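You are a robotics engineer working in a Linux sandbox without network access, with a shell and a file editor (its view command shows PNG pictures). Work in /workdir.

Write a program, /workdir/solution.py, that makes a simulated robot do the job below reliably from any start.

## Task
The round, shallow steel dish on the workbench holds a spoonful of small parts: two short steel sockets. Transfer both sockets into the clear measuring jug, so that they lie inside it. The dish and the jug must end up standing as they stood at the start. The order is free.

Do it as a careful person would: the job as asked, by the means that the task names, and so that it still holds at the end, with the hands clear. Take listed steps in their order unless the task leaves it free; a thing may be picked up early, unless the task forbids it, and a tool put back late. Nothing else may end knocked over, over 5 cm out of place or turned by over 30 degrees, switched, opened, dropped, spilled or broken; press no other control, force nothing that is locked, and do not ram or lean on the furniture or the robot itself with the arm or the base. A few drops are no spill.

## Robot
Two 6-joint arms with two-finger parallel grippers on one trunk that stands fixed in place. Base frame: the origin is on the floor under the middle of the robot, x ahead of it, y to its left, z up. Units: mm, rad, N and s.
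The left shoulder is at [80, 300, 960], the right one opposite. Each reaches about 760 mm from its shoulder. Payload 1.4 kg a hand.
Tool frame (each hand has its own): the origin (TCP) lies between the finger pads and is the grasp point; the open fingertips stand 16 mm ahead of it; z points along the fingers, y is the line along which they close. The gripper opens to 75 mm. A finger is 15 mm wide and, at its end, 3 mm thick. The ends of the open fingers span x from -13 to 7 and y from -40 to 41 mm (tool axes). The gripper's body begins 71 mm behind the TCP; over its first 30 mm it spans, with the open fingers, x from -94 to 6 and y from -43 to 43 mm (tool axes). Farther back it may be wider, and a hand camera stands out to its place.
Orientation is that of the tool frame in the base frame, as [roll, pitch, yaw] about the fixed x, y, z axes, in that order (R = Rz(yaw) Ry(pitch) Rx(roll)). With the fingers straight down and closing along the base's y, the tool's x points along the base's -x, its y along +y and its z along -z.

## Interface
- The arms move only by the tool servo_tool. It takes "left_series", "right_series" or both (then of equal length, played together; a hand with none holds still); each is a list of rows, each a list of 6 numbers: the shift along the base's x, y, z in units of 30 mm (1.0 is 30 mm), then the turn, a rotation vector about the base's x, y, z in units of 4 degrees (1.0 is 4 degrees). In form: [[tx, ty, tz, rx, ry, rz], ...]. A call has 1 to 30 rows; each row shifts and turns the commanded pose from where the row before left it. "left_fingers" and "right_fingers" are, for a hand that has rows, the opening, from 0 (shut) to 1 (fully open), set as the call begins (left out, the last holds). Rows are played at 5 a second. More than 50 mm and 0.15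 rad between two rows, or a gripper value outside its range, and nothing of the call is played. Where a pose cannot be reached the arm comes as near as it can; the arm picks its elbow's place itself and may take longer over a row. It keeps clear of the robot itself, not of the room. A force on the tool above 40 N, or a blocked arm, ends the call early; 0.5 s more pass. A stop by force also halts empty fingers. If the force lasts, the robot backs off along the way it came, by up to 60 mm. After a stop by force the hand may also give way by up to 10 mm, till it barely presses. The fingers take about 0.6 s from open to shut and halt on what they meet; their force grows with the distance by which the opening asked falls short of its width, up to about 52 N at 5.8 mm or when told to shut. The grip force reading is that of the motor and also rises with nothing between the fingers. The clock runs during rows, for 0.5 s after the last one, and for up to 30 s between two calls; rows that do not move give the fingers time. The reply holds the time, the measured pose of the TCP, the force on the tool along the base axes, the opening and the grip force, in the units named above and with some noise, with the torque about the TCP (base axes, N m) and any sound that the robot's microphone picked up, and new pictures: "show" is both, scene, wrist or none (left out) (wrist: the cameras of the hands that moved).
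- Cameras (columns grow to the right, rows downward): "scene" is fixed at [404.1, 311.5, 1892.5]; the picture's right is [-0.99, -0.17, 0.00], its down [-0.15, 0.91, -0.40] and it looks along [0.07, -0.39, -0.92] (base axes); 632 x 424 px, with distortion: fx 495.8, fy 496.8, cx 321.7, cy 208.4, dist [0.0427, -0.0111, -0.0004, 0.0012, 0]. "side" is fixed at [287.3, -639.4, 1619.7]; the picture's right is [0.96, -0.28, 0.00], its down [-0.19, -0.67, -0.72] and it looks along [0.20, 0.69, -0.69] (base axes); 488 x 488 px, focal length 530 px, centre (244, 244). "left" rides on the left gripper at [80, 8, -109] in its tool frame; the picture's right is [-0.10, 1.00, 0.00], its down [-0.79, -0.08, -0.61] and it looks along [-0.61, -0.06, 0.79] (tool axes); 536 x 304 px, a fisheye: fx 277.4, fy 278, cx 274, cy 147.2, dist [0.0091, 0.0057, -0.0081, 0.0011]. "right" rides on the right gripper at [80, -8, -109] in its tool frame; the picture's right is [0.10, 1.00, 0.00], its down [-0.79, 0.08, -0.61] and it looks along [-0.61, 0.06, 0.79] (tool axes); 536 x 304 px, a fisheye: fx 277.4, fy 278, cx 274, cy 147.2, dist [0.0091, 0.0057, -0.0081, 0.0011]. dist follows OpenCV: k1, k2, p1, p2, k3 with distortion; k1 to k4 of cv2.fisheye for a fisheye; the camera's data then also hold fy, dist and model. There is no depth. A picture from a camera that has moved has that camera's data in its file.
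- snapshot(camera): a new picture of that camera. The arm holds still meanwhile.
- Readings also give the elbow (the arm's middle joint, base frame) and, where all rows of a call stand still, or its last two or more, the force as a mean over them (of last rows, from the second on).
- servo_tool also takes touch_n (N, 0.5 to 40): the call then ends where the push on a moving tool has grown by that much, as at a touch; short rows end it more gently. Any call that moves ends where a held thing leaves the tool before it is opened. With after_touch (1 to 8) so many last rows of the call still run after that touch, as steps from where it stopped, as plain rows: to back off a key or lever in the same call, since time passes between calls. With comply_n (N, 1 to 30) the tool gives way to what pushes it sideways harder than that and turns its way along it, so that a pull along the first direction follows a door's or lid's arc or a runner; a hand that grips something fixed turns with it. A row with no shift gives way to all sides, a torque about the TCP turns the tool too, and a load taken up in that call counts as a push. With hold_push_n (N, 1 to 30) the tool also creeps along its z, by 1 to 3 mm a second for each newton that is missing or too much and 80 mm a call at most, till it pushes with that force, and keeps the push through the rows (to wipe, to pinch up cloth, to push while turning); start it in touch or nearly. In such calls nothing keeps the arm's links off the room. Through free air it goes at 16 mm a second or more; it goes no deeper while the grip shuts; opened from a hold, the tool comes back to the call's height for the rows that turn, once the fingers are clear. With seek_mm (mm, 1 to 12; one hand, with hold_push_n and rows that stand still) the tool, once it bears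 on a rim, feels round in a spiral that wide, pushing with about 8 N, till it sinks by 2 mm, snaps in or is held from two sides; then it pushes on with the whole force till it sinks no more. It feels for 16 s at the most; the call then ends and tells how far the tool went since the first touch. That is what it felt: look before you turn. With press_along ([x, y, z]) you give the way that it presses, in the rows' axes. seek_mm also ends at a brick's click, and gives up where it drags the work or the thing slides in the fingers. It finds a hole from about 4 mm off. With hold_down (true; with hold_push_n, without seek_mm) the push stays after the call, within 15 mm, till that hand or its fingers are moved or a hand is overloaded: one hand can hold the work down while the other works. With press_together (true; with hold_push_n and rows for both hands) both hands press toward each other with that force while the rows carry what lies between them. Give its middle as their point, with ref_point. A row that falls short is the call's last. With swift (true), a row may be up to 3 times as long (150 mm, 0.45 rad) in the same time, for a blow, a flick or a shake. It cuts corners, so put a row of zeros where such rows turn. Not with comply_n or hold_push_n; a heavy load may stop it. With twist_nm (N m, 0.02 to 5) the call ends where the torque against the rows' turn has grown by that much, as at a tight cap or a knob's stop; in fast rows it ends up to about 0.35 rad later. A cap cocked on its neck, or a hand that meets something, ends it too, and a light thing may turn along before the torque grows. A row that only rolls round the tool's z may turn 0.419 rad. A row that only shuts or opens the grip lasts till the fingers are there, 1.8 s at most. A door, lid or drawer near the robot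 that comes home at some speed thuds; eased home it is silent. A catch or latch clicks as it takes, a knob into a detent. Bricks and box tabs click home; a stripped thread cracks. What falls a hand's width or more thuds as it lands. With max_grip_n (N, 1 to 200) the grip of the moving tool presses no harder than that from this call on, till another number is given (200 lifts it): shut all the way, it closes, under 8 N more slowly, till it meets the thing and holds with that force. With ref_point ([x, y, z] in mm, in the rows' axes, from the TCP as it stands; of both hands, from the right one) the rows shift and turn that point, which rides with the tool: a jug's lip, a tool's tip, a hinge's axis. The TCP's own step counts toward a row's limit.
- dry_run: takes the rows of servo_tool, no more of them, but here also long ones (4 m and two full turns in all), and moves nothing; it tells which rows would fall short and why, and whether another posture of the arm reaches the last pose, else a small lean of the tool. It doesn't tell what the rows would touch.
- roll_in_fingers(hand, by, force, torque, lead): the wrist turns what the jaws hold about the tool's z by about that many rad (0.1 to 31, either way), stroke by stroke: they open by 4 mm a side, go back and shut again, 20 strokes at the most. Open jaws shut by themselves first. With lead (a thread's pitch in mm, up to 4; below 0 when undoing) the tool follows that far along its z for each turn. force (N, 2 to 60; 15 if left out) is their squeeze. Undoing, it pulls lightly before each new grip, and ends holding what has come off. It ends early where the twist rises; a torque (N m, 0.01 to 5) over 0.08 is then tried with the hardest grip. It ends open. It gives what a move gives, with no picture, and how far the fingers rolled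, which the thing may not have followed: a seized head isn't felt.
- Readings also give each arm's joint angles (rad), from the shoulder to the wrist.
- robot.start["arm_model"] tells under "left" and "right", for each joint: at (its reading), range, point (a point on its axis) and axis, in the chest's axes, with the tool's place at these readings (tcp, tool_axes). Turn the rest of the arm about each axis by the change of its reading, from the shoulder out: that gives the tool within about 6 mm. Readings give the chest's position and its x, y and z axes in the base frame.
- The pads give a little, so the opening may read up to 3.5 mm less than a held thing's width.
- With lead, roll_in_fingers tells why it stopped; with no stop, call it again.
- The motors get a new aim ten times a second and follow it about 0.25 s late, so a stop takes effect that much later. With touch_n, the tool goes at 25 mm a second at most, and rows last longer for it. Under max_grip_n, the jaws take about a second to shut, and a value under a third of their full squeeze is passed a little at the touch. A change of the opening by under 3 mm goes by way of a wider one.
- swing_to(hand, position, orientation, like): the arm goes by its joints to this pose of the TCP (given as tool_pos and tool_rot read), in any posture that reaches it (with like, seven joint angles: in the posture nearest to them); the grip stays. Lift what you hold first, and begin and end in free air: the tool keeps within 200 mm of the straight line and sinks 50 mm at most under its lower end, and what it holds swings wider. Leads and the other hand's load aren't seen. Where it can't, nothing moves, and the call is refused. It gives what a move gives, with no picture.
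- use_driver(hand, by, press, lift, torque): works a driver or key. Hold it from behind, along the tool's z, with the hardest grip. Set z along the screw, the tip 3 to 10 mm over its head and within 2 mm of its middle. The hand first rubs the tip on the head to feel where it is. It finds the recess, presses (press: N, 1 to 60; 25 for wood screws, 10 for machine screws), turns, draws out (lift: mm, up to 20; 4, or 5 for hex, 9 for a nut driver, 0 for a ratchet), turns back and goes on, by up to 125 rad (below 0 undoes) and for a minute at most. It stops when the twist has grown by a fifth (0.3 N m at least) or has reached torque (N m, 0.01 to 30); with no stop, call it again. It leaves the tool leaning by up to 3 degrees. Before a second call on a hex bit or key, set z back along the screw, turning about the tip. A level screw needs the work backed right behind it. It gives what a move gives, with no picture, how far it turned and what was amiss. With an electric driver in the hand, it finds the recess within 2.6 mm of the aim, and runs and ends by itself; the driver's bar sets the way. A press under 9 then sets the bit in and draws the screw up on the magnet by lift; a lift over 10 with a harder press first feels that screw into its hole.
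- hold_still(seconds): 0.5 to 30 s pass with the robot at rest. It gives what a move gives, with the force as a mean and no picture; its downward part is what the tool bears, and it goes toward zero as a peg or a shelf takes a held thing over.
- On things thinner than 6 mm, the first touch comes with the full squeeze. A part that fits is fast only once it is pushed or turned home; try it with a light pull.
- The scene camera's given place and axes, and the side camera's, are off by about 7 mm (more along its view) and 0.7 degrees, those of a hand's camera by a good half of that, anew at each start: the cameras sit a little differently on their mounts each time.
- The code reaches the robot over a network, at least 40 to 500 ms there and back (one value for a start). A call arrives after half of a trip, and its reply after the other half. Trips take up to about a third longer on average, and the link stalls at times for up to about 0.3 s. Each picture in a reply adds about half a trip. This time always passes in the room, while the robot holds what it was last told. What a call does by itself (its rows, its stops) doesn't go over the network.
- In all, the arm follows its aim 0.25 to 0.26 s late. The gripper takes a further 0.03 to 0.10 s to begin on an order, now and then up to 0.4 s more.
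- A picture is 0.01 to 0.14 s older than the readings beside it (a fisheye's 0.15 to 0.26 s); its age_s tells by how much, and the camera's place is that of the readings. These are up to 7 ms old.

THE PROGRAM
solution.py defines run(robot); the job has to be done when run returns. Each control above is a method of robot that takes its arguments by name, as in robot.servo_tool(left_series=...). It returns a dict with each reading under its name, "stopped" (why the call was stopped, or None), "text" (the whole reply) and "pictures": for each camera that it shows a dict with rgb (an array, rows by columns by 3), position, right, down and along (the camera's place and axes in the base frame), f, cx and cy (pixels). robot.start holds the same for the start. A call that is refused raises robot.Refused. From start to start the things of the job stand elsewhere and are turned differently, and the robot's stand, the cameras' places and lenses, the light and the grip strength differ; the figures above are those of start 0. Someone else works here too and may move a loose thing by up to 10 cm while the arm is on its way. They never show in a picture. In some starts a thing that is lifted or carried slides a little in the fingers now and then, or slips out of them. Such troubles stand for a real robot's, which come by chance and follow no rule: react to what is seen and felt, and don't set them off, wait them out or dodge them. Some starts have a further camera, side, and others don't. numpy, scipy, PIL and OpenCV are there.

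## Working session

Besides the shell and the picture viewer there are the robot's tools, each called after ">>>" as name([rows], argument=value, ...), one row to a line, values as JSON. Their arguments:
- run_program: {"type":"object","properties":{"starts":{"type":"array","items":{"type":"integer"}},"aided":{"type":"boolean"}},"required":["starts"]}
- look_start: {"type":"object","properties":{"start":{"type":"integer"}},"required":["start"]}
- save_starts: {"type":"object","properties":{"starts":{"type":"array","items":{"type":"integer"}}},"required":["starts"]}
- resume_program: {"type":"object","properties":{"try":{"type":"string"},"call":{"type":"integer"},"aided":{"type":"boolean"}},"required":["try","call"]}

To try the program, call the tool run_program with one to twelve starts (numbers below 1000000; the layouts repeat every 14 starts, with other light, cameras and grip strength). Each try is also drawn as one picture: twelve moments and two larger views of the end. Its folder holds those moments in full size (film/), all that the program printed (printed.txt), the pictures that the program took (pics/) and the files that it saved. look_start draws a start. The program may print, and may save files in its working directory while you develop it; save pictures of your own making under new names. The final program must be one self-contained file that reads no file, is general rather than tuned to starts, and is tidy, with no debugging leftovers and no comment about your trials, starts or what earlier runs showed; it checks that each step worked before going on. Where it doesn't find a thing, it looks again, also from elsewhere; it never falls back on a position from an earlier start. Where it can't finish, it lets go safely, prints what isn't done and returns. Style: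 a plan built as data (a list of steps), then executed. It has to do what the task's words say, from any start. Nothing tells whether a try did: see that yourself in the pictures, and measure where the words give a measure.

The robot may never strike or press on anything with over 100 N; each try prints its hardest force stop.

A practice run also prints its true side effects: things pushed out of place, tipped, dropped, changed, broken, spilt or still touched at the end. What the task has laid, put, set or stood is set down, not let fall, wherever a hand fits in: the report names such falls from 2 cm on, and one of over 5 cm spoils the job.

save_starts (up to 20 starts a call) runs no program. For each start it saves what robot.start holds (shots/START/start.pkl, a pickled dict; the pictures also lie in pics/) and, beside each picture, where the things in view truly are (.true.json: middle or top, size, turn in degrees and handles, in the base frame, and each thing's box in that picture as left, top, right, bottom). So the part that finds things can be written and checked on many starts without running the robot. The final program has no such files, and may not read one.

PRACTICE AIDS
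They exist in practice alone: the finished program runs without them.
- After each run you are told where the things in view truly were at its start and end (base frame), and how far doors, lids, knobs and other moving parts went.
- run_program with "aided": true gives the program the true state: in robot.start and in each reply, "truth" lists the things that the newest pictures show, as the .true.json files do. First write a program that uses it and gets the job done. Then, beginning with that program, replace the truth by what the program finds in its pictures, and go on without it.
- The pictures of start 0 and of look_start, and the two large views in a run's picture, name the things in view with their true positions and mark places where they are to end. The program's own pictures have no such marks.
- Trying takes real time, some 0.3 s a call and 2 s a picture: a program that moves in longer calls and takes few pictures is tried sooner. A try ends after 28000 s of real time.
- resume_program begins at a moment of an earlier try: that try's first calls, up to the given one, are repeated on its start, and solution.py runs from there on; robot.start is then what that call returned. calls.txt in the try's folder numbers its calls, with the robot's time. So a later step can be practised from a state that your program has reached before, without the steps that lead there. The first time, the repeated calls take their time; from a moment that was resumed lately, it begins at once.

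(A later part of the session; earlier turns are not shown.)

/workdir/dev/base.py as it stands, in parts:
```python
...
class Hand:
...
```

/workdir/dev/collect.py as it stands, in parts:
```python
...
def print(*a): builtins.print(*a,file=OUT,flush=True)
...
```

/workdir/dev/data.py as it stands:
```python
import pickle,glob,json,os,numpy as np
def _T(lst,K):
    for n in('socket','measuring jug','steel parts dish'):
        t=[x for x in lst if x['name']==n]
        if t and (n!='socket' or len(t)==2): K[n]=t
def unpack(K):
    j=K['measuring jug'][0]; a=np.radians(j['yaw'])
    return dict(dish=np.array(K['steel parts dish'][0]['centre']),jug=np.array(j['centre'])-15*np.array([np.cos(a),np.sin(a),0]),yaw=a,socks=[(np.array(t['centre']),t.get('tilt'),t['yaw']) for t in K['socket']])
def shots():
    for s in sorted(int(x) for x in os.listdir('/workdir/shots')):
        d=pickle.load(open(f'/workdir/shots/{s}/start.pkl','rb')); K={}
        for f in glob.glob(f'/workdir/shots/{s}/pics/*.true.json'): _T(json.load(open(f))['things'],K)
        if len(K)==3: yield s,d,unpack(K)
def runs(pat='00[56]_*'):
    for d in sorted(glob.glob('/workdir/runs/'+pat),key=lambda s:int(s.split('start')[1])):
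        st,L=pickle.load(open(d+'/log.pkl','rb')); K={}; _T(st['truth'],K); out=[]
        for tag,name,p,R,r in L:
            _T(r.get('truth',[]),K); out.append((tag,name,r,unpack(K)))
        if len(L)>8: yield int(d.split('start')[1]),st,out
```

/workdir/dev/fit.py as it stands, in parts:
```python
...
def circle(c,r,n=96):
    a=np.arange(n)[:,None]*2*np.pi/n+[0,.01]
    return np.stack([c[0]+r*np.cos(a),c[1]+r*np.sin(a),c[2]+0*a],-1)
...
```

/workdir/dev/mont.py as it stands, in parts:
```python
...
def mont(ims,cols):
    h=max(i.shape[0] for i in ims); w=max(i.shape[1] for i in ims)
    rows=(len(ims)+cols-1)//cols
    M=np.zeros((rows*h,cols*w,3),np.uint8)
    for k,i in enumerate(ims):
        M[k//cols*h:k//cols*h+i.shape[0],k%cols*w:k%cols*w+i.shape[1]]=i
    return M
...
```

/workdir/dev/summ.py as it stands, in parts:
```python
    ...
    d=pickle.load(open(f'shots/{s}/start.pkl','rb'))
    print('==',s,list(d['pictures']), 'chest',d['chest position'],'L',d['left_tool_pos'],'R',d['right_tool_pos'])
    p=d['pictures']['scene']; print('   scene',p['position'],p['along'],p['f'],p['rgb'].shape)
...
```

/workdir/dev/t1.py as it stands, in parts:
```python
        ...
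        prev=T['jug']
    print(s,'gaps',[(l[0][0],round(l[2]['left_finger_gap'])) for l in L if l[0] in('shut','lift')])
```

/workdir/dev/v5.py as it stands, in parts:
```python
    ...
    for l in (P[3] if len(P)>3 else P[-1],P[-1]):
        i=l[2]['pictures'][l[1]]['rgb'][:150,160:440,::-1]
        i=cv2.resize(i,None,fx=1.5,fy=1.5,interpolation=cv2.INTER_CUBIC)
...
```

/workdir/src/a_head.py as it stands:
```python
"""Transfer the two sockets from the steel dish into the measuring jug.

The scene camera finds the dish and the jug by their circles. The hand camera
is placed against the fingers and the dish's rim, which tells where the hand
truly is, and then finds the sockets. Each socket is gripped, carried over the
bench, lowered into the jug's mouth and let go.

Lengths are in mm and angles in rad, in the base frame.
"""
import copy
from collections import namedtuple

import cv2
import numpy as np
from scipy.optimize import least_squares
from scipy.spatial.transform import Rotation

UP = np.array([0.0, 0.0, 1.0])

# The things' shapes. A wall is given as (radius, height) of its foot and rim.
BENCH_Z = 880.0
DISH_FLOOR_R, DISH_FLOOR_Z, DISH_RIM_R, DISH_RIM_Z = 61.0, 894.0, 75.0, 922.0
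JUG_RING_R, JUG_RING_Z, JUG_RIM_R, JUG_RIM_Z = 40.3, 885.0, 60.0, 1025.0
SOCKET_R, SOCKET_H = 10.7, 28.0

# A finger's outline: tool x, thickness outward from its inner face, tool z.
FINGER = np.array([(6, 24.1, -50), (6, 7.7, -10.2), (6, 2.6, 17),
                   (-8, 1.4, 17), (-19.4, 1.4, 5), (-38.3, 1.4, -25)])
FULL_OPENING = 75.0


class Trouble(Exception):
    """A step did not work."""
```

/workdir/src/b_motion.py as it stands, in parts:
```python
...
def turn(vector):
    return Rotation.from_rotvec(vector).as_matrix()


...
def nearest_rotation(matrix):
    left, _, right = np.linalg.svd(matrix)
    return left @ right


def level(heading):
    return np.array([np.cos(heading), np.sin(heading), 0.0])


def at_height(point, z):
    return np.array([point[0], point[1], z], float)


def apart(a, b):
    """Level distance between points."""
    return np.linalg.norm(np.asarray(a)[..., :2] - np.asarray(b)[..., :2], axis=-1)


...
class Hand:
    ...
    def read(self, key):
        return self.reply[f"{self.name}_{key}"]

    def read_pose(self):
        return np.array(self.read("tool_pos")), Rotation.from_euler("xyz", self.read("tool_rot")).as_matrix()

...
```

View /workdir/dev/c.png

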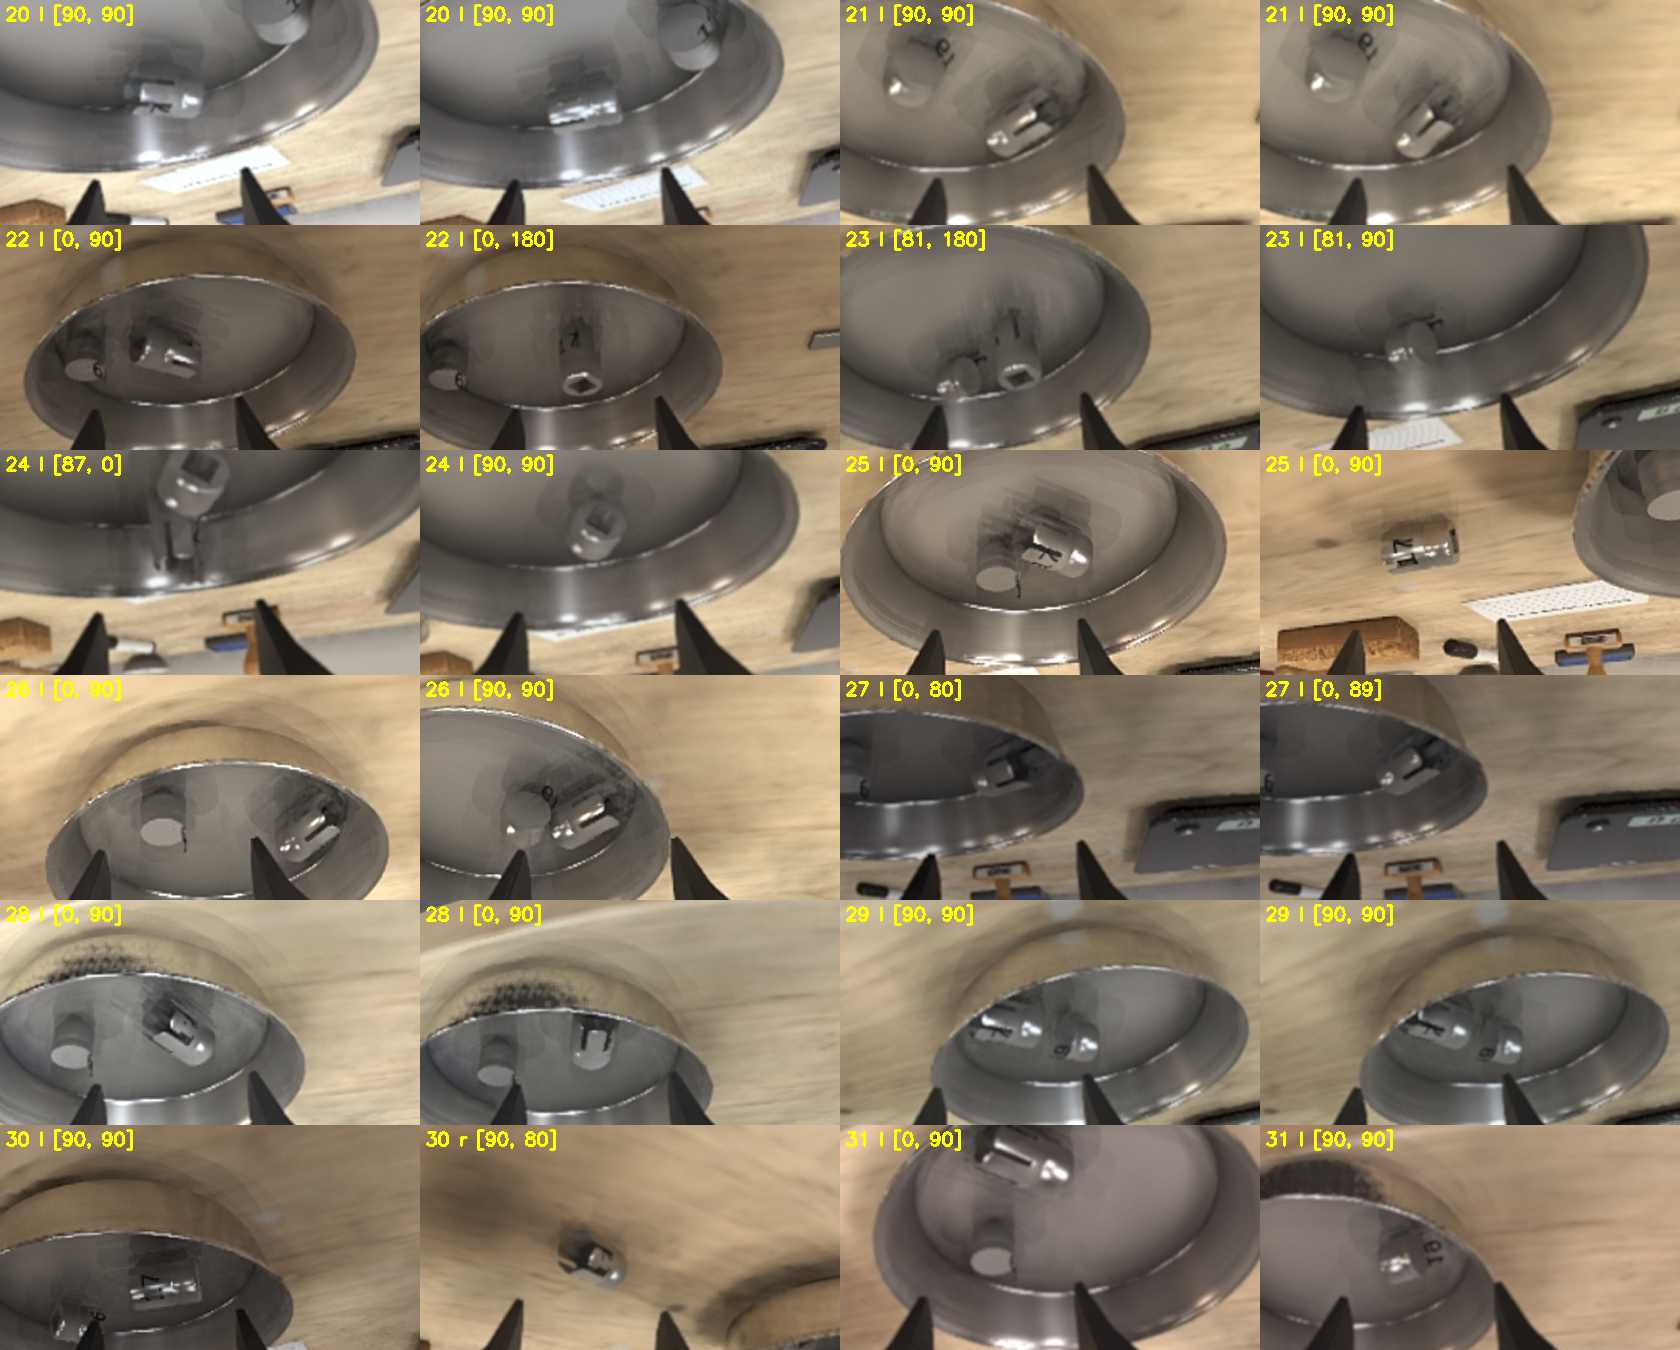

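```bash
cd /workdir/src; cat > c_camera.py <<'E'
# ---------------------------------------------------------------- pictures

class View:
    """A picture with its camera's place and lens."""

    def __init__(self, picture):
        self.rgb = picture["rgb"].astype(np.float32)
        self.eye = np.array(picture["position"], float)
        self.axes = nearest_rotation(np.array([picture[key] for key in ("right", "down", "along")]).T)
        self.focal = np.array([picture["f"], picture.get("fy", picture["f"])])
        self.centre = np.array([picture["cx"], picture["cy"]])
        self.dist = np.array(picture.get("dist", np.zeros(5)), float)
        self.fisheye = picture.get("model") == "fisheye"
        self.hidden = np.zeros(self.rgb.shape[:2], bool)

    def posed(self, eye, axes):
        view = copy.copy(self)
        view.eye, view.axes = eye, axes
        return view

    def moved(self, change):
        """The view with its camera shifted by change[:3] and turned by change[3:]."""
        return self.posed(self.eye + change[:3], turn(change[3:]) @ self.axes)

    def project(self, points):
        x, y, z = np.moveaxis((points - self.eye) @ self.axes, -1, 0)
        k = self.dist
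        if self.fisheye:
            radius = np.hypot(x, y) + 1e-9
            angle = np.arctan2(radius, z)
            scale = angle * np.polyval([k[3], k[2], k[1], k[0], 1], angle ** 2) / radius
            u, v = x * scale, y * scale
        else:
            x, y = x / z, y / z
            square = x * x + y * y
            scale = np.polyval([k[4], k[1], k[0], 1], square)
            u = x * scale + 2 * k[2] * x * y + k[3] * (square + 2 * x * x)
            v = y * scale + 2 * k[3] * x * y + k[2] * (square + 2 * y * y)
        return np.stack([u, v], -1) * self.focal + self.centre

    def channel(self, weights, blur=0.7):
        """A mix of the log colours; NaN where the hand hides the view."""
        image = cv2.GaussianBlur(np.log(self.rgb + 15) @ np.float32(weights), (0, 0), blur)
        image[self.hidden] = np.nan
        return image

    def sample(self, image, points):
        return pixels_at(image, self.project(points))


GREY = (1 / 3, 1 / 3, 1 / 3)
WOODY = (1.0, 0.0, -0.78)  # high on wood, low on steel


def pixels_at(image, pixels):
    """The image at any array of pixel positions; NaN outside it."""
    flat = pixels.reshape(-1, 2).astype(np.float32)
    padded = np.pad(flat, ((0, -len(flat) % 1024), (0, 0))).reshape(-1, 1024, 2)
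    values = cv2.remap(image, padded, None, cv2.INTER_LINEAR, borderValue=np.nan)
    return values.ravel()[:len(flat)].reshape(pixels.shape[:-1])


def grid(middle, half, step, z):
    """Points of a level rectangle; half is its half size, one number or one each for x and y."""
    x, y = (np.arange(-h, h + step / 2, step) + m for m, h in zip(middle, np.broadcast_to(half, 2)))
    return np.stack(np.broadcast_arrays(x[:, None], y[None, :], z), -1)


def peaks(scores, points, count, spacing):
    """The best few (point, score) that lie well apart."""
    scores, points, found = scores.ravel().copy(), points.reshape(-1, 3), []
    for _ in range(count):
        best = scores.argmax()
        found.append((points[best], scores[best]))
        scores[apart(points, points[best]) < spacing] = -np.inf
    return found


# An edge is an array of pairs of points, each pair a short piece along it.

def line_edge(corners):
    pieces = []
    for start, end in zip(corners, corners[1:]):
        length = np.linalg.norm(end - start)
        for along in np.arange(1, length, 2):
            pieces.append([start + (end - start) * (along + ahead) / length for ahead in (0, 1)])
    return np.array(pieces)


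def circle_edge(middle, radius):
    angles = np.linspace(0, 2 * np.pi, 96, endpoint=False)[:, None] + [0, 0.01]
    return middle + radius * np.stack([np.cos(angles), np.sin(angles), 0 * angles], -1)


def edge_pixels(view, edge):
    """An edge's pixels, and the normals that point to its bright side."""
    pixels = view.project(edge)
    along = pixels[:, 1] - pixels[:, 0]
    along /= np.linalg.norm(along, axis=1, keepdims=True)
    return pixels[:, 0], along[:, ::-1] * [-1, 1]


def rise(image, pixels, normals, gap):
    return np.nan_to_num(pixels_at(image, pixels + gap * normals) - pixels_at(image, pixels - gap * normals))


def slide_edge(view, edge, image, span, step, soft):
    """The shift in the picture that suits an edge best, as (score, shift / focal length)."""
    pixels, normals = edge_pixels(view, edge)
    shifts = grid((0, 0), span, step, 0.0).reshape(-1, 3)[:, :2]
    scores = np.tanh(rise(image, pixels + shifts[:, None], normals, max(step, 2.0)) / soft).mean(1)
    return scores.max(), shifts[scores.argmax()] / view.focal


def fit_edge(view, change, edge, image, spread, reaches, soft):
    """Refine a change of the camera's pose till an edge lies on the picture's; also the share that does."""
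    for reach in reaches:
        pixels, normals = edge_pixels(view.moved(change), edge)
        offsets = np.arange(-reach, reach + 0.1, 0.25)
        rises = rise(image, pixels[:, None] + offsets[:, None] * normals[:, None], normals[:, None], 1.0)
        best = (rises * np.exp(-0.5 * (offsets / reach) ** 2)).argmax(1)
        weights = np.sqrt(np.tanh(np.maximum(rises[np.arange(len(best)), best], 0) / soft))
        weights *= np.abs(offsets[best]) < reach
        targets = pixels + offsets[best, None] * normals
        slack = 0.15 * reach + 0.3

        def misses(change):
            return ((view.moved(change).project(edge[:, 0]) - targets) * normals).sum(1)

        def residuals(scaled):
            miss = misses(scaled * spread)
            return np.r_[weights * np.sign(miss) * slack * np.sqrt(np.log1p((miss / slack) ** 2)), 0.7 * scaled]

        change = least_squares(residuals, change / spread, method="lm").x * spread
    return change, np.mean((weights > 0.6) & (np.abs(misses(change)) < 1))


# ---------------------------------------------------------------- the hand camera

def finger_outlines(opening):
    outline = FINGER + [0, opening / 2, 0]
    return outline, (outline * [1, -1, 1])[::-1]


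def fit_mount(view, opening):
    """How the camera truly sits, from the dark fingers in a view in tool axes; None if they are unclear."""
    edge = np.vstack([line_edge(outline) for outline in finger_outlines(opening)])
    image, guesses = view.channel(GREY), []
    for nearer in (-10, -5, 0, 5, 10):
        change = np.r_[view.axes[:, 2] * nearer, 0, 0, 0]
        score, shift = slide_edge(view.moved(change), edge, image, 26, 1.5, 0.45)
        change[:3] -= view.axes[:, :2] @ shift * (125 - nearer)
        guesses.append((score, change))
    score, change = max(guesses, key=lambda guess: guess[0])
    if score < 0.45:
        return None
    return fit_edge(view, change, edge, image, np.repeat([4, 0.004], 3), (5, 3, 2), 0.2)[0]


def hand_view(hand):
    """The hand's newest picture, placed as well as is known, with the fingers masked."""
    view, (tcp, tool), opening = View(hand.reply["pictures"][hand.name]), hand.read_pose(), hand.read("finger_gap")
    view = view.posed((view.eye - tcp) @ tool, tool.T @ view.axes)
    if hand.mount is None:
        hand.mount = fit_mount(view, opening)
    if hand.mount is None:
        raise Trouble("the hand camera does not show the fingers clearly")
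    view = view.moved(hand.mount)
    mask = np.zeros(view.hidden.shape, np.uint8)
    for outline in finger_outlines(opening):
        pixels = view.project(outline)
        pixels = np.vstack([pixels, [pixels[-1, 0], len(mask)], [pixels[0, 0], len(mask)]])
        cv2.fillPoly(mask, [np.round(pixels).astype(np.int32)], 1)
    mask[int(view.project(FINGER[0])[1]):] = 1
    view.hidden = cv2.dilate(mask, np.ones((5, 5), np.uint8)) > 0
    tool = hand.twist @ tool
    return view.posed(hand.place + tool @ view.eye, tool @ view.axes)


def fit_to_dish(view, dish):
    """The change of the camera's pose that puts the dish's rim where it is seen; None if it is not."""
    middle = at_height(dish, DISH_RIM_Z)
    edge, image, guesses = circle_edge(middle, DISH_RIM_R), view.channel(WOODY, 0.8), []
    toward = middle - view.eye
    ahead = at_height(toward, 0) / np.linalg.norm(toward[:2])
    for nearer in (-24, -12, 0, 12, 24):
        for higher in (-20, -10, 0, 10, 20):
            shift = nearer * ahead + higher * UP
            change = np.r_[shift, np.cross(shift, toward) / (toward @ (toward - shift))]
            guess = view.moved(change)
            score, (u, v) = slide_edge(guess, edge[::2], image, 48, 3.0, 0.17)
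            change[3:] += guess.axes @ [v, -u, 0]
            guesses.append((score, change))
    score, change = max(guesses, key=lambda guess: guess[0])
    change, share = fit_edge(view, change, edge, image, np.repeat([15, 0.06], 3), (8, 5, 3, 2), 0.07)
    DEBUG.update(score=score, share=share)
    return change if score > 0.3 and share > 0.4 else None


E
cd ../dev; cat > lib.py <<'E'
import sys,pickle,glob,time,os; sys.path.insert(0,'/workdir/dev')
from data import runs,shots; from mont import mont
DEBUG={}
for f in sorted(glob.glob('/workdir/src/[a-d]_*.py')): exec(compile(open(f).read(),f,'exec'))
np.set_printoptions(precision=1,suppress=True,linewidth=170)
class FakeRobot:
    def __init__(s,st): s.start=st
E
cat > e1.py <<'E'
from lib import *
out=[]; t=time.time()
for s,st,L in list(runs())+list(runs('010_*')):
    H=Hand(FakeRobot(st),'left'); line=''; cnt=0
    for tag,name,r,T in L:
        if tag not in('lookA','lookB','near') or name!='left': continue
        if apart(r['left_tool_pos'],T['dish'])>(125 if tag=='lookA' else 95): continue
        H.reply=r; v=hand_view(H); x=fit_to_dish(v,T['dish']); cnt+=1
        if x is None: print('FAIL',s,tag,DEBUG); continue
        m=v.moved(x); H.drift=H.drift+m.eye+turn(x[3:])@(H.place-v.eye)-H.place; H.twist=turn(x[3:])@H.twist
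        if cnt<7 and cnt!=4: line+=f' |{tag[-1]} {H.drift.round().astype(int)} {np.degrees(Rotation.from_matrix(H.twist).as_rotvec()).round().astype(int)}'
        m.rgb=m.rgb.astype(np.uint8); out.append((s,tag,m,T,dict(DEBUG),H.drift.copy()))
    print(s,line)
pickle.dump(out,open('/tmp/fits.pkl','wb')); print(len(out),(time.time()-t)/len(out))
print(sorted([(round(float(o[4]['share']),2),round(float(o[4]['score']),2),o[0],o[1]) for o in out])[:8])
E
python e1.py
```

```text
0  |A [-1 -1  5] [-1  1  0] |B [0 1 3] [-1  1  0] |r [0 0 1] [-1  1  0] |B [-1  1  2] [-1  1  0] |r [-1  1  2] [-1  1  0]
1  |A [1 0 4] [ 2 -3  0] |B [-1 -1  6] [ 2 -3 -1] |r [-1 -3  7] [ 2 -3 -1] |B [ 0 -3  6] [ 2 -3 -1] |r [-1 -3  5] [ 2 -3 -1]
2  |A [ -5  10 -16] [3 4 1] |B [ 0  7 -9] [2 3 1] |r [ -1   7 -10] [2 3 1] |B [ 1  3 -5] [2 2 0] |r [-1  3 -8] [2 3 0]
4  |A [-3  5 -4] [2 5 1] |B [ 0  8 -8] [2 5 1] |r [ -1  10 -10] [2 5 1] |B [-3  4 -8] [2 5 0] |r [-4  6 -9] [2 5 0]
5  |A [-2 -1  9] [-1 -3  0] |B [-2  0 10] [-1 -3  0] |r [-3  2  8] [-1 -3  0] |B [-4 -1 11] [-1 -3  0] |r [-4  1  8] [-1 -3  0]
6  |A [ 3 -5 17] [ 2 -4 -1] |B [-5 -1 -2] [ 3 -1 -1] |r [-1 -1  6] [ 3 -3 -1] |B [-5 -4  3] [ 3 -2 -1] |r [-4 -3  5] [ 3 -2 -1]
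7  |A [-1  2  1] [-2  2  1] |B [-1  3 -1] [-1  2  1] |r [ 0  3 -1] [-2  2  1] |B [-1  0 -1] [-2  2  0] |r [-1  1 -1] [-2  2  0]
8  |A [-2 -2  7] [ 1 -3 -1] |B [-1 -2  7] [ 1 -3 -1] |r [-2 -2  6] [ 1 -3 -1] |B [-3 -3  7] [ 1 -3 -1] |r [-3 -3  6] [ 1 -3 -1]
9  |A [-4 -1 -4] [ 4  4 -1] |B [-2  1 -8] [ 5  4 -1] |r [-3  2 -9] [ 5  4 -1] |B [-4 -3 -7] [ 4  4 -1] |r [-4 -3 -8] [ 4  4 -1]
10  |A [-1  2  1] [1 1 0] |B [-1  2 -2] [1 1 0] |r [ 0  2 -2] [1 1 0] |B [-3 -1 -1] [1 3 0] |r [-2  0 -1] [1 1 0]
11  |A [-1  3  2] [0 1 0] |B [-1  2  1] [0 1 0] |r [-1  2  0] [0 1 0] |B [-1  0  1] [0 1 0] |r [-1 -1  1] [0 1 0]
12  |A [-2  4 -3] [0 5 1] |B [-2  6 -5] [0 5 1] |r [-1  7 -8] [0 5 1] |B [-2  2 -8] [-1  4  0] |r [-2  3 -8] [-1  5  0]
13  |A [0 0 3] [-1  0  0] |B [ 0  1 -1] [0 0 0] |r [0 1 0] [0 0 0] |B [-2 -1  0] [-1  0  0] |r [-2  0  0] [0 0 0]
15  |A [ 0 -1  5] [ 2 -3 -1] |B [ 0 -2  6] [ 2 -3 -1] |r [-1 -2  6] [ 2 -3 -1] |B [ 0 -3  6] [ 2 -3 -1] |r [ 0 -3  6] [ 2 -3 -1]
17  |A [-1  2  4] [-2  2  1] |B [-2  2  1] [-2  1  1] |r [-1  2  0] [-2  2  1] |r [-2 -1 -1] [-2  1  0] |A [-2 -1  3] [-2  2  0]
20  |A [-2 -5  5] [ 2 -2 -1] |B [ 0 -3  5] [ 3 -2 -1] |r [ 0 -2  5] [ 3 -2 -1] |B [-3 -4  5] [ 3 -2 -1] |r [-3 -3  5] [ 3 -2 -1]
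21  |A [-2  1  3] [-2  2  0] |B [-1  3  0] [-1  2  1] |r [ 0  4 -1] [-2  2  1] |B [-2  0  0] [-2  2  0] |r [-2  1 -1] [-2  2  0]
22  |A [-2 -3  6] [ 1 -2 -1] |B [-1 -2  6] [ 1 -3 -1] |r [-1 -2  6] [ 1 -3 -1] |B [-2 -4  7] [ 2 -3 -1] |r [-3 -3  6] [ 2 -3 -1]
FAIL 23 lookB {'score': np.float32(0.30583152), 'share': np.float64(0.3333333333333333)}
FAIL 23 near {'score': np.float32(0.31706133), 'share': np.float64(0.3333333333333333)}
23  |A [-5 -2 -3] [ 4  4 -1] |B [-2  1 -7] [ 5  4 -1] |r [-2  2 -8] [ 5  4 -1]
24  |A [-2  1  1] [1 1 0] |B [-1  2 -1] [1 1 0] |r [-1  2 -2] [1 1 0] |B [-2 -1 -2] [1 1 0] |r [-2 -1 -2] [1 1 0]
25  |A [0 3 1] [0 1 0] |B [-1  2 -1] [0 1 0] |r [-1  1 -1] [0 1 0] |B [ 0 -1 -1] [0 1 0] |r [ 0 -1 -1] [0 1 0]
26  |A [-3  4 -2] [-1  5  1] |B [-1  6 -7] [-1  5  1] |r [-2  7 -9] [-1  5  1] |r [ -5   5 -12] [0 4 1] |A [ 6  1 12] [-1  1  0]
27  |A [-5  0  1] [ 0 -2  0] |B [-1  1  1] [0 0 0] |r [-1  2  1] [0 0 0] |B [-3 -1  1] [0 0 0] |r [-3  0  1] [0 0 0]
28  |A [0 0 4] [-1  1  0] |B [0 1 2] [-1  1  0] |r [0 1 2] [-1  1  0] |B [ 0 -1  3] [-1  0  0] |r [-1  0  2] [-1  1  0]
29  |A [ 0 -2  6] [ 2 -3 -1] |B [-1 -2  7] [ 2 -3 -1] |r [-1 -2  6] [ 2 -3 -1] |B [ 0 -3  7] [ 2 -3 -1] |r [-1 -3  6] [ 2 -3 -1]
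30  |A [ 0  7 -7] [2 3 1] |B [  0   7 -11] [2 3 1] |r [  0   6 -10] [2 3 1] |B [ 0  4 -9] [2 3 0] |r [ 0  3 -9] [2 3 0]
31  |A [-1  1  5] [-1  2  0] |B [-1  2  1] [-1  2  1] |r [-1  2  0] [-1  1  0] |r [-2  0  0] [-1  1  0] |A [-1  0  4] [-1  2  0]
295 0.14997535317631092
[(0.54, 0.45, 31, 'lookA'), (0.58, 0.43, 24, 'lookB'), (0.59, 0.46, 4, 'lookA'), (0.66, 0.53, 22, 'lookA'), (0.66, 0.55, 24, 'lookA'), (0.67, 0.54, 31, 'near'), (0.67, 0.55, 2, 'lookA'), (0.67, 0.67, 10, 'lookB')]
```

```bash
cd /workdir/dev; cat > e2.py <<'E'
from lib import *
O=pickle.load(open('/tmp/fits.pkl','rb')); sc=6
acc={}
for s,tag,m,T,dbg,dr in O:
    m.rgb=m.rgb.astype(np.float32); img=m.channel(GREY,.5)
    for k,(p,tilt,yaw) in enumerate(T['socks']):
        if tilt!=0 or apart(p,T['dish'])>35 or apart(T['socks'][0][0],T['socks'][1][0])<40: continue
        a=at_height(p-m.eye,0); d=np.linalg.norm(a); a/=d; b=np.cross(UP,a); el=np.degrees(np.arctan2(m.eye[2]-900,d))
        Z,B=np.meshgrid(np.arange(940,870,-1/sc),np.arange(-25,25,1/sc),indexing='ij')
        v=m.sample(img,at_height(p,0)+B[...,None]*b+Z[...,None]*UP); v-=np.nanmedian(v)
        acc.setdefault((k,0 if el<33 else 1 if el<38 else 2),[]).append(v)
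ims=[]
for key in sorted(acc):
    A=np.array(acc[key]); print(key,len(A))
    i=np.clip(128+np.nanmean(A,0)*330,0,255).astype(np.uint8); i=cv2.cvtColor(i,cv2.COLOR_GRAY2BGR)
    for z in(894,908,922):
        for b in(-10.7,0,10.7): cv2.circle(i,(int((b+25)*sc),int((940-z)*sc)),2,(0,255,0),-1)
    ims.append(i)
cv2.imwrite('c.png',mont(ims,6))
E
python e2.py && echo ok
```

```text
(0, 0) 25
(0, 1) 43
(0, 2) 77
(1, 0) 17
(1, 1) 37
(1, 2) 107
ok
```

View /workdir/dev/c.png

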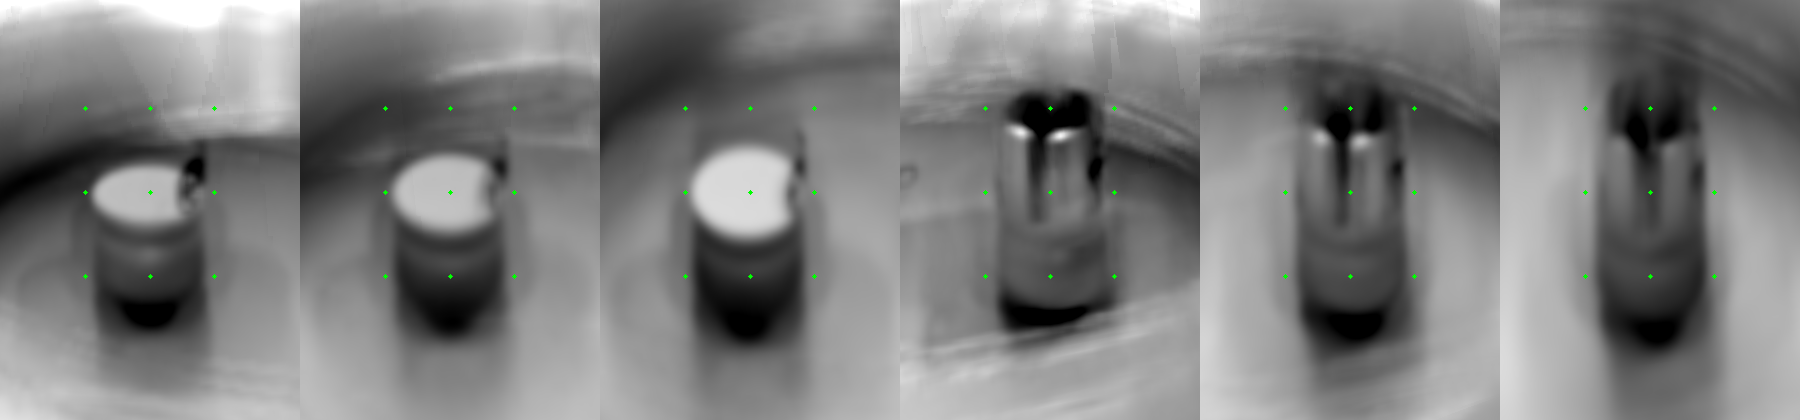

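```bash
cd /workdir/dev; cat > e3.py <<'E'
from lib import *
O=pickle.load(open('/tmp/fits.pkl','rb'))
R=9.3
def pairs():
    G={}
    G['flank']=[((0,s*(R+2),z),(0,s*(R-2),z)) for s in(-1,1) for z in(-1,2,5,8)]
    G['foot']=[((-R,b,-9),(-R,b,-1)) for b in(-4,0,4)]
    G['foot2']=[((-R,b,5),(-R,b,-.5)) for b in(-4,0,4)]
    A=np.arange(12)*np.pi/6
    G['disc']=[(((R-3)*np.cos(a),(R-2)*np.sin(a),14),((R+3)*np.cos(a),(R+2)*np.sin(a),14)) for a in A]
    G['flank2']=[((0,s*(R+2),z),(0,s*(R-2),z)) for s in(-1,1) for z in(12,17,22,27)]
    G['lip']=[((-7.5,b,26),(-2,b,28)) for b in(-5,-2.5,2.5,5)]
    G['behind']=[((R+5,b,28),(R-4,b,28)) for b in(-4,0,4)]
    return {k:np.array(v,float) for k,v in G.items()}
G=pairs()
def feats(m,dish):
    img=m.channel(GREY,.6); mask=np.zeros(img.shape,np.uint8)
    cv2.fillPoly(mask,[np.round(m.project(circle_edge(at_height(dish,922),72)[:,0])).astype(np.int32)],1); img[mask==0]=np.nan
    P=grid(dish,54,1.5,894.).reshape(-1,3); P=P[apart(P,dish)<53]
    a=(P-m.eye)*[1,1,0]; a/=np.linalg.norm(a,axis=1,keepdims=True); ax=np.stack([a,np.cross(UP,a),a*0+UP],1)
    F={}
    for k,g in G.items():
        v=m.sample(img,P[:,None,None]+np.einsum('pqi,nij->npqj',g,ax)); d=np.nan_to_num(np.tanh((v[...,0]-v[...,1])/.08))
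        F[k]=d.mean(1)
        if k.startswith('flank'): F[k]=np.minimum(d[:,:4].mean(1),d[:,4:].mean(1))
    return P,F
D=[]
for s,tag,m,T,dbg,dr in O:
    m.rgb=m.rgb.astype(np.float32); P,F=feats(m,T['dish']); D.append((s,tag,P,F,T))
pickle.dump(D,open('/tmp/feats.pkl','wb'))
E
python e3.py; cat > e4.py <<'E'
from lib import *
D=pickle.load(open('/tmp/feats.pkl','rb'))
def ev(fn,name):
    pos=[];neg=[];ly=[]
    for s,tag,P,F,T in D:
        sc=fn(F); far=np.ones(len(P),bool)
        for k,(p,tilt,_) in enumerate(T['socks']):
            if apart(p,T['dish'])>60 or p[2]>912: continue
            d=apart(P,p); far&=d>22; i=np.where(d<=22)[0]; i=i[sc[i].argmax()]
            (pos if tilt==0 else ly).append((sc[i],d[i],s,tag,k,round(float(apart(p,T['dish'])))))
        neg.append((sc[far].max(),s,tag))
    f=lambda L:[tuple(round(float(x),2) if not isinstance(x,(str,int)) else x for x in l) for l in L]
    for k in(0,1):
        p=np.array([x[:2] for x in pos if x[4]==k]); print(name,k,len(p),'score pct',np.percentile(p[:,0],[2,10,50]).round(2).tolist(),'err pct',np.percentile(p[:,1],[50,90,98]))
    print(' weakest',f(sorted(pos)[:8])); print(' worst err',f(sorted(pos,key=lambda x:-x[1])[:5])); print(' false',f(sorted(neg)[::-1][:6])); print(' lying',f(sorted(ly)[::-1][:6]))
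if __name__=='__main__':
    for k in(0,1):
        X=[]
        for s,tag,P,F,T in D:
            p,tilt,_=T['socks'][k]
            if tilt==0 and apart(p,T['dish'])<60: i=apart(P,p).argmin(); X.append([F[n][i] for n in F])
        print(k,list(F),np.mean(X,0).round(2).tolist(),np.std(X,0).round(2).tolist())
    ev(lambda F:np.maximum((2*F['flank']+F['foot']+3*F['disc'])/6,(2*F['flank']+F['foot']+.5*F['foot2']+F['flank2']+F['lip']+.5*F['behind'])/6),'A')
E
python e4.py
```

```text
0 ['flank', 'foot', 'foot2', 'disc', 'flank2', 'lip', 'behind'] [0.5600000023841858, 0.8600000143051147, 0.05000000074505806, 0.7799999713897705, -0.3700000047683716, 0.3799999952316284, 0.33000001311302185] [0.550000011920929, 0.3700000047683716, 0.6200000047683716, 0.14000000059604645, 0.17000000178813934, 0.699999988079071, 0.5400000214576721]
1 ['flank', 'foot', 'foot2', 'disc', 'flank2', 'lip', 'behind'] [0.8100000023841858, 0.8100000023841858, 0.550000011920929, -0.20999999344348907, 0.6000000238418579, 0.7799999713897705, 0.25999999046325684] [0.4099999964237213, 0.3799999952316284, 0.4699999988079071, 0.23000000417232513, 0.38999998569488525, 0.25, 0.6499999761581421]
A 0 187 score pct [0.46, 0.62, 0.9] err pct [ 2.1  4.  12.5]
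A 1 179 score pct [0.42, 0.55, 0.82] err pct [ 1.6  4.  14.8]
 weakest [(0.33, 14.53, 24, 'lookB', 1, 36), (0.4, 1.12, 13, 'near', 1, 27), (0.4, 14.92, 24, 'near', 1, 36), (0.4, 15.52, 24, 'near', 1, 34), (0.42, 12.53, 22, 'lookA', 0, 52), (0.43, 14.42, 22, 'near', 0, 48), (0.44, 4.53, 22, 'lookA', 0, 48), (0.44, 2.24, 27, 'near', 1, 27)]
 worst err [(0.51, 15.52, 24, 'lookB', 1, 34), (0.4, 15.52, 24, 'near', 1, 34), (0.45, 15.12, 24, 'lookA', 1, 36), (0.4, 14.92, 24, 'near', 1, 36), (0.57, 14.77, 24, 'near', 1, 22)]
 false [(0.72, 26, 'lookA'), (0.69, 0, 'lookA'), (0.65, 0, 'lookB'), (0.64, 30, 'lookB'), (0.63, 17, 'lookA'), (0.63, 2, 'lookA')]
 lying [(0.89, 4.74, 30, 'lookA', 0, 15), (0.86, 4.3, 30, 'lookB', 0, 15), (0.86, 8.14, 25, 'near', 1, 11), (0.86, 6.96, 20, 'lookB', 1, 23), (0.85, 9.6, 29, 'near', 0, 15), (0.84, 7.5, 29, 'lookA', 0, 15)]
```

```bash
cd /workdir/dev; cat > e5.py <<'E'
from lib import *
O=pickle.load(open('/tmp/fits.pkl','rb')); D=pickle.load(open('/tmp/feats.pkl','rb'))
fn=lambda F:np.maximum((2*F['flank']+F['foot']+3*F['disc'])/6,(2*F['flank']+F['foot']+.5*F['foot2']+F['flank2']+F['lip']+.5*F['behind'])/6)
rows=[]
for o,(s,tag,P,F,T) in zip(O,D):
    sc=fn(F); far=np.ones(len(P),bool); weak=1
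    for p,tilt,_ in T['socks']:
        d=apart(P,p); far&=d>22
        if tilt==0 and apart(p,T['dish'])<60: weak=min(weak,sc[d<5].max())
    rows.append((sc[far].max(),weak,o,P,sc,P[far][sc[far].argmax()]))
def pick(rs,n):
    seen=set(); out=[]
    for r in rs:
        if r[2][0] not in seen: seen.add(r[2][0]); out.append(r)
    return out[:n]
ims=[]
for f,w,(s,tag,m,T,_,_),P,sc,fp in pick(sorted(rows,key=lambda r:-r[0]),8)+pick(sorted(rows,key=lambda r:r[1]),8):
    c=m.project(at_height(T['dish'],910)); Z=1.9
    M=np.float32([[Z,0,225-c[0]*Z],[0,Z,135-c[1]*Z]]); i=cv2.warpAffine(m.rgb[...,::-1].copy(),M,(450,270),flags=cv2.INTER_CUBIC)
    def dot(p,col):
        for z in(894,908): u=m.project(at_height(p,z))@M[:,:2].T+M[:,2]; cv2.circle(i,(int(u[0]),int(u[1])),2,col,-1)
    dot(fp,(0,0,255))
    for p,_,_ in T['socks']: dot(p,(0,255,0))
    cv2.putText(i,f'{s} {tag} false {f:.2f} weak {w:.2f}',(5,20),0,0.6,(0,255,255),2); ims.append(i)
cv2.imwrite('c.png',mont(ims,4))
E
python e5.py && echo ok
```

```text
ok
```

View /workdir/dev/c.png

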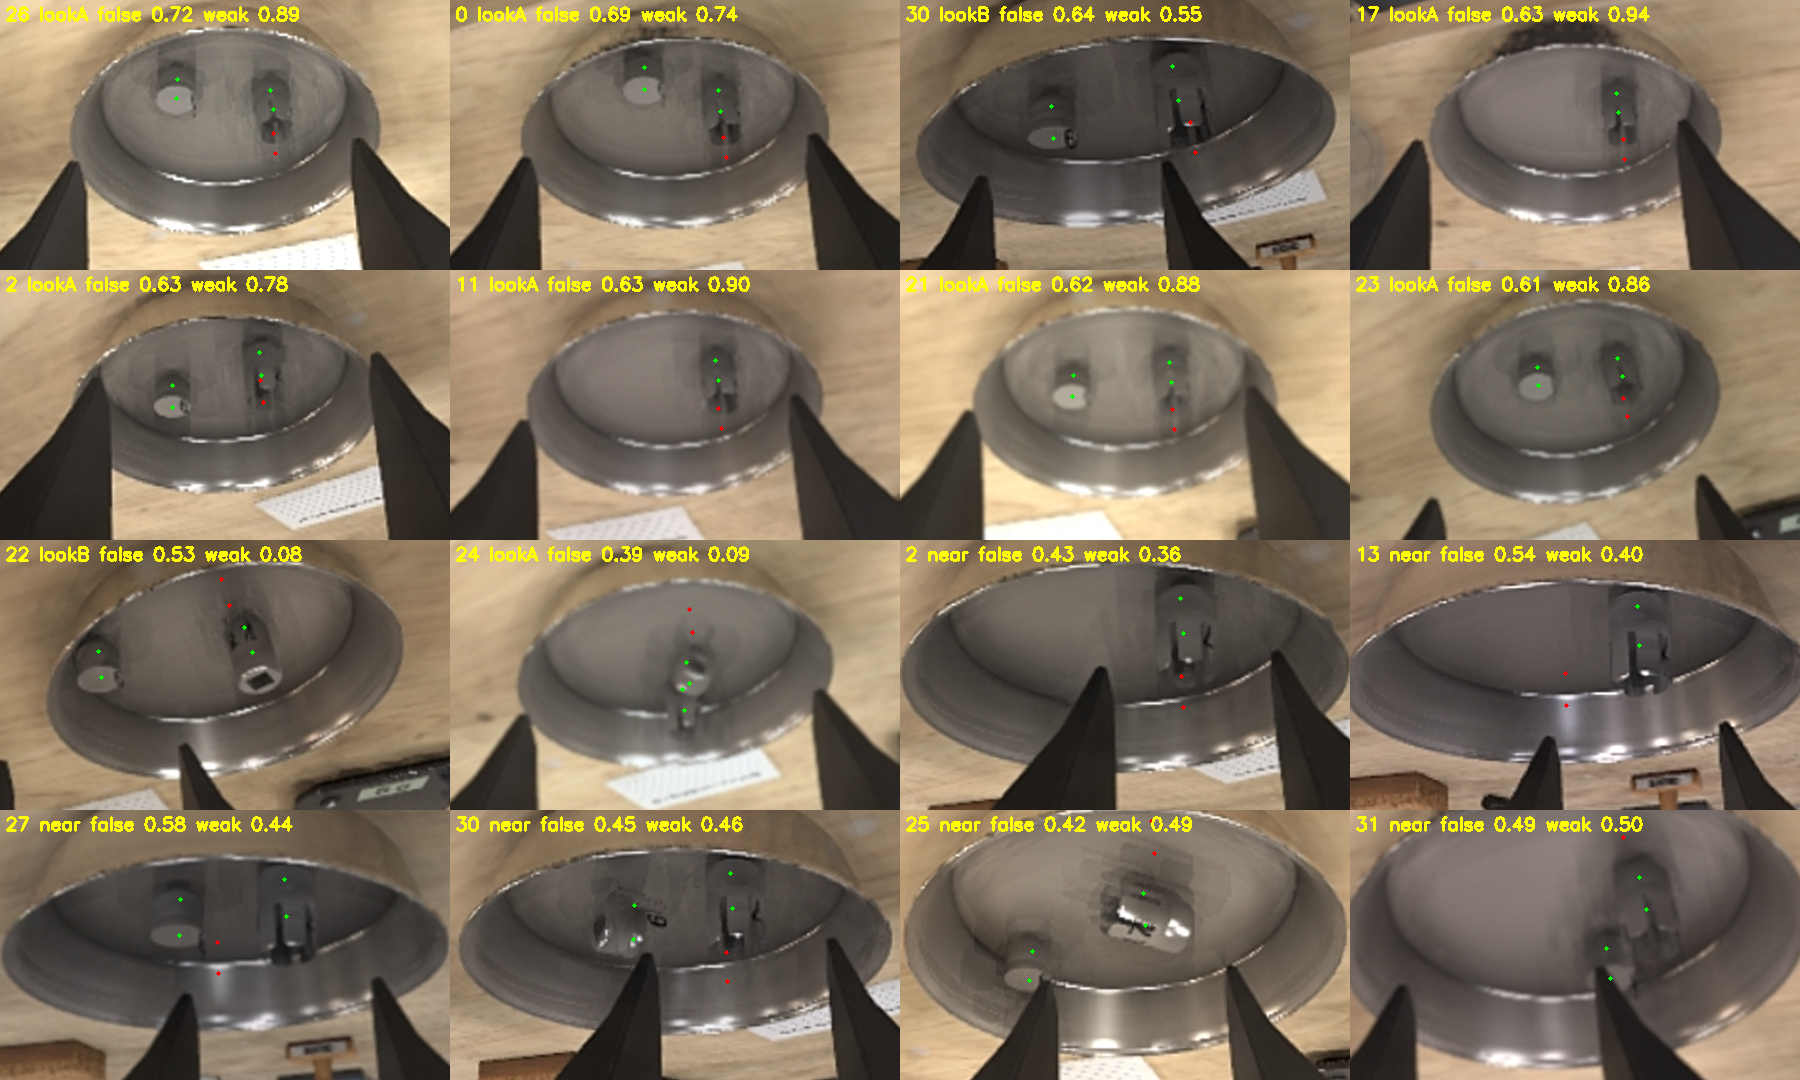

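```bash
cd /workdir/src; cat > d_find.py <<'E'
# ---------------------------------------------------------------- the scene camera

def ring_scores(view, image, points, radius, gap, response):
    """For each point of a 1 mm grid: how well a circle about it shows in the image."""
    pad = int(radius + gap) + 2
    middle, half = (points[0, 0] + points[-1, -1]) / 2, (points[-1, -1] - points[0, 0])[:2] / 2
    pixels = view.project(grid(middle, half + pad, 1.0, middle[2])).astype(np.float32)
    plan = cv2.remap(image, pixels, None, cv2.INTER_CUBIC, borderMode=cv2.BORDER_REPLICATE)
    centre, total = (np.array(plan.shape[::-1]) - 1) / 2, 0.0
    for angle in np.linspace(0, 2 * np.pi, 48, endpoint=False):
        inner, on, outer = (
            cv2.getRectSubPix(plan, points.shape[1::-1], tuple(centre + r * level(angle)[:2]))
            for r in (radius - gap, radius, radius + gap))
        total = total + response(inner, on, outer)
    return total / 48


def find_dish(view):
    """The dish's middle, by the step from steel to wood at its rim; None if it is not seen."""
    def best(points, weights):
        scores = ring_scores(view, view.channel(weights, 0.3), points, DISH_RIM_R, 3.5,
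                             lambda inner, on, outer: np.tanh((outer - inner) / 0.11))
        return peaks(scores, points, 2, 40)

    (middle, score), (_, rival) = best(grid(BENCH_MIDDLE, BENCH_HALF, 1.0, DISH_RIM_Z), (1.0, 0.0, -0.6))
    DEBUG['dish']=(score,rival)
    if score < 0.4 or score < rival + 0.08:
        return None
    return best(grid(middle, 22, 1.0, DISH_RIM_Z), WOODY)[0][0]


def find_jug(view):
    """The jug's axis, by the thin dark ring in its base; None if it is not seen."""
    points = grid(BENCH_MIDDLE, BENCH_HALF, 1.0, JUG_RING_Z)
    scores = ring_scores(view, view.channel(GREY, 0.3), points, JUG_RING_R, 2.5,
                         lambda inner, on, outer: np.tanh((np.minimum(inner, outer) - on) / 0.04))
    middle, score = peaks(scores, points, 1, 0)[0]
    DEBUG['jug']=score
    return middle if score > 0.3 else None


E
sed -i 's/^BENCH_Z = 880.0/BENCH_Z = 880.0\nBENCH_MIDDLE, BENCH_HALF = (630, 0), (180, 480)  # the part of it within reach/' a_head.py
cd ../dev; cat > e6.py <<'E'
from lib import *
D=[(s,'start',d['pictures']['scene'],T) for s,d,T in shots()]
for s,st,L in list(runs())+list(runs('010_*')):
    D+=[(s,'park',r['pictures']['scene'],T) for tag,n,r,T in L if tag=='park' and 'scene' in r.get('pictures',{})]
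out=[];t=time.time()
for s,tag,p,T in D:
    v=View(p); d=find_dish(v); j=find_jug(v)
    if d is None or j is None: print('none',s,tag,DEBUG); 
    if d is None: continue
    v.rgb=v.rgb.astype(np.uint8); out.append((s,tag,v,d,j,T,dict(DEBUG)))
print((time.time()-t)/len(D)); pickle.dump(out,open('/tmp/scene.pkl','wb'))
ok=[o for o in out if o[4] is not None]
print('rel',sorted([(round(float(apart(o[4]-o[3],o[5]['jug']-o[5]['dish'])),1),o[0]) for o in ok])[-6:])
print('dish',sorted([(round(float(o[6]['dish'][0]-o[6]['dish'][1]),2),round(float(o[6]['dish'][0]),2),o[0]) for o in out])[:5]); print('jug',sorted([(round(float(o[6]['jug']),2),o[0]) for o in ok])[:5])
E
time python e6.py
```

```text
none 31 park {'dish': (np.float32(0.95797825), np.float32(0.24613188)), 'jug': np.float32(-0.03453343)}
0.5175938624054638
rel [(7.3, 7), (7.3, 77), (7.4, 21), (7.4, 21), (7.6, 28), (7.9, 49)]
dish [(0.24, 0.54, 25), (0.25, 0.45, 25), (0.26, 0.69, 70), (0.28, 0.48, 25), (0.28, 0.65, 17)]
jug [(0.61, 49), (0.76, 2), (0.76, 7), (0.76, 17), (0.77, 4)]
real	1m16.693s
user	1m3.367s
sys	0m15.226s
```

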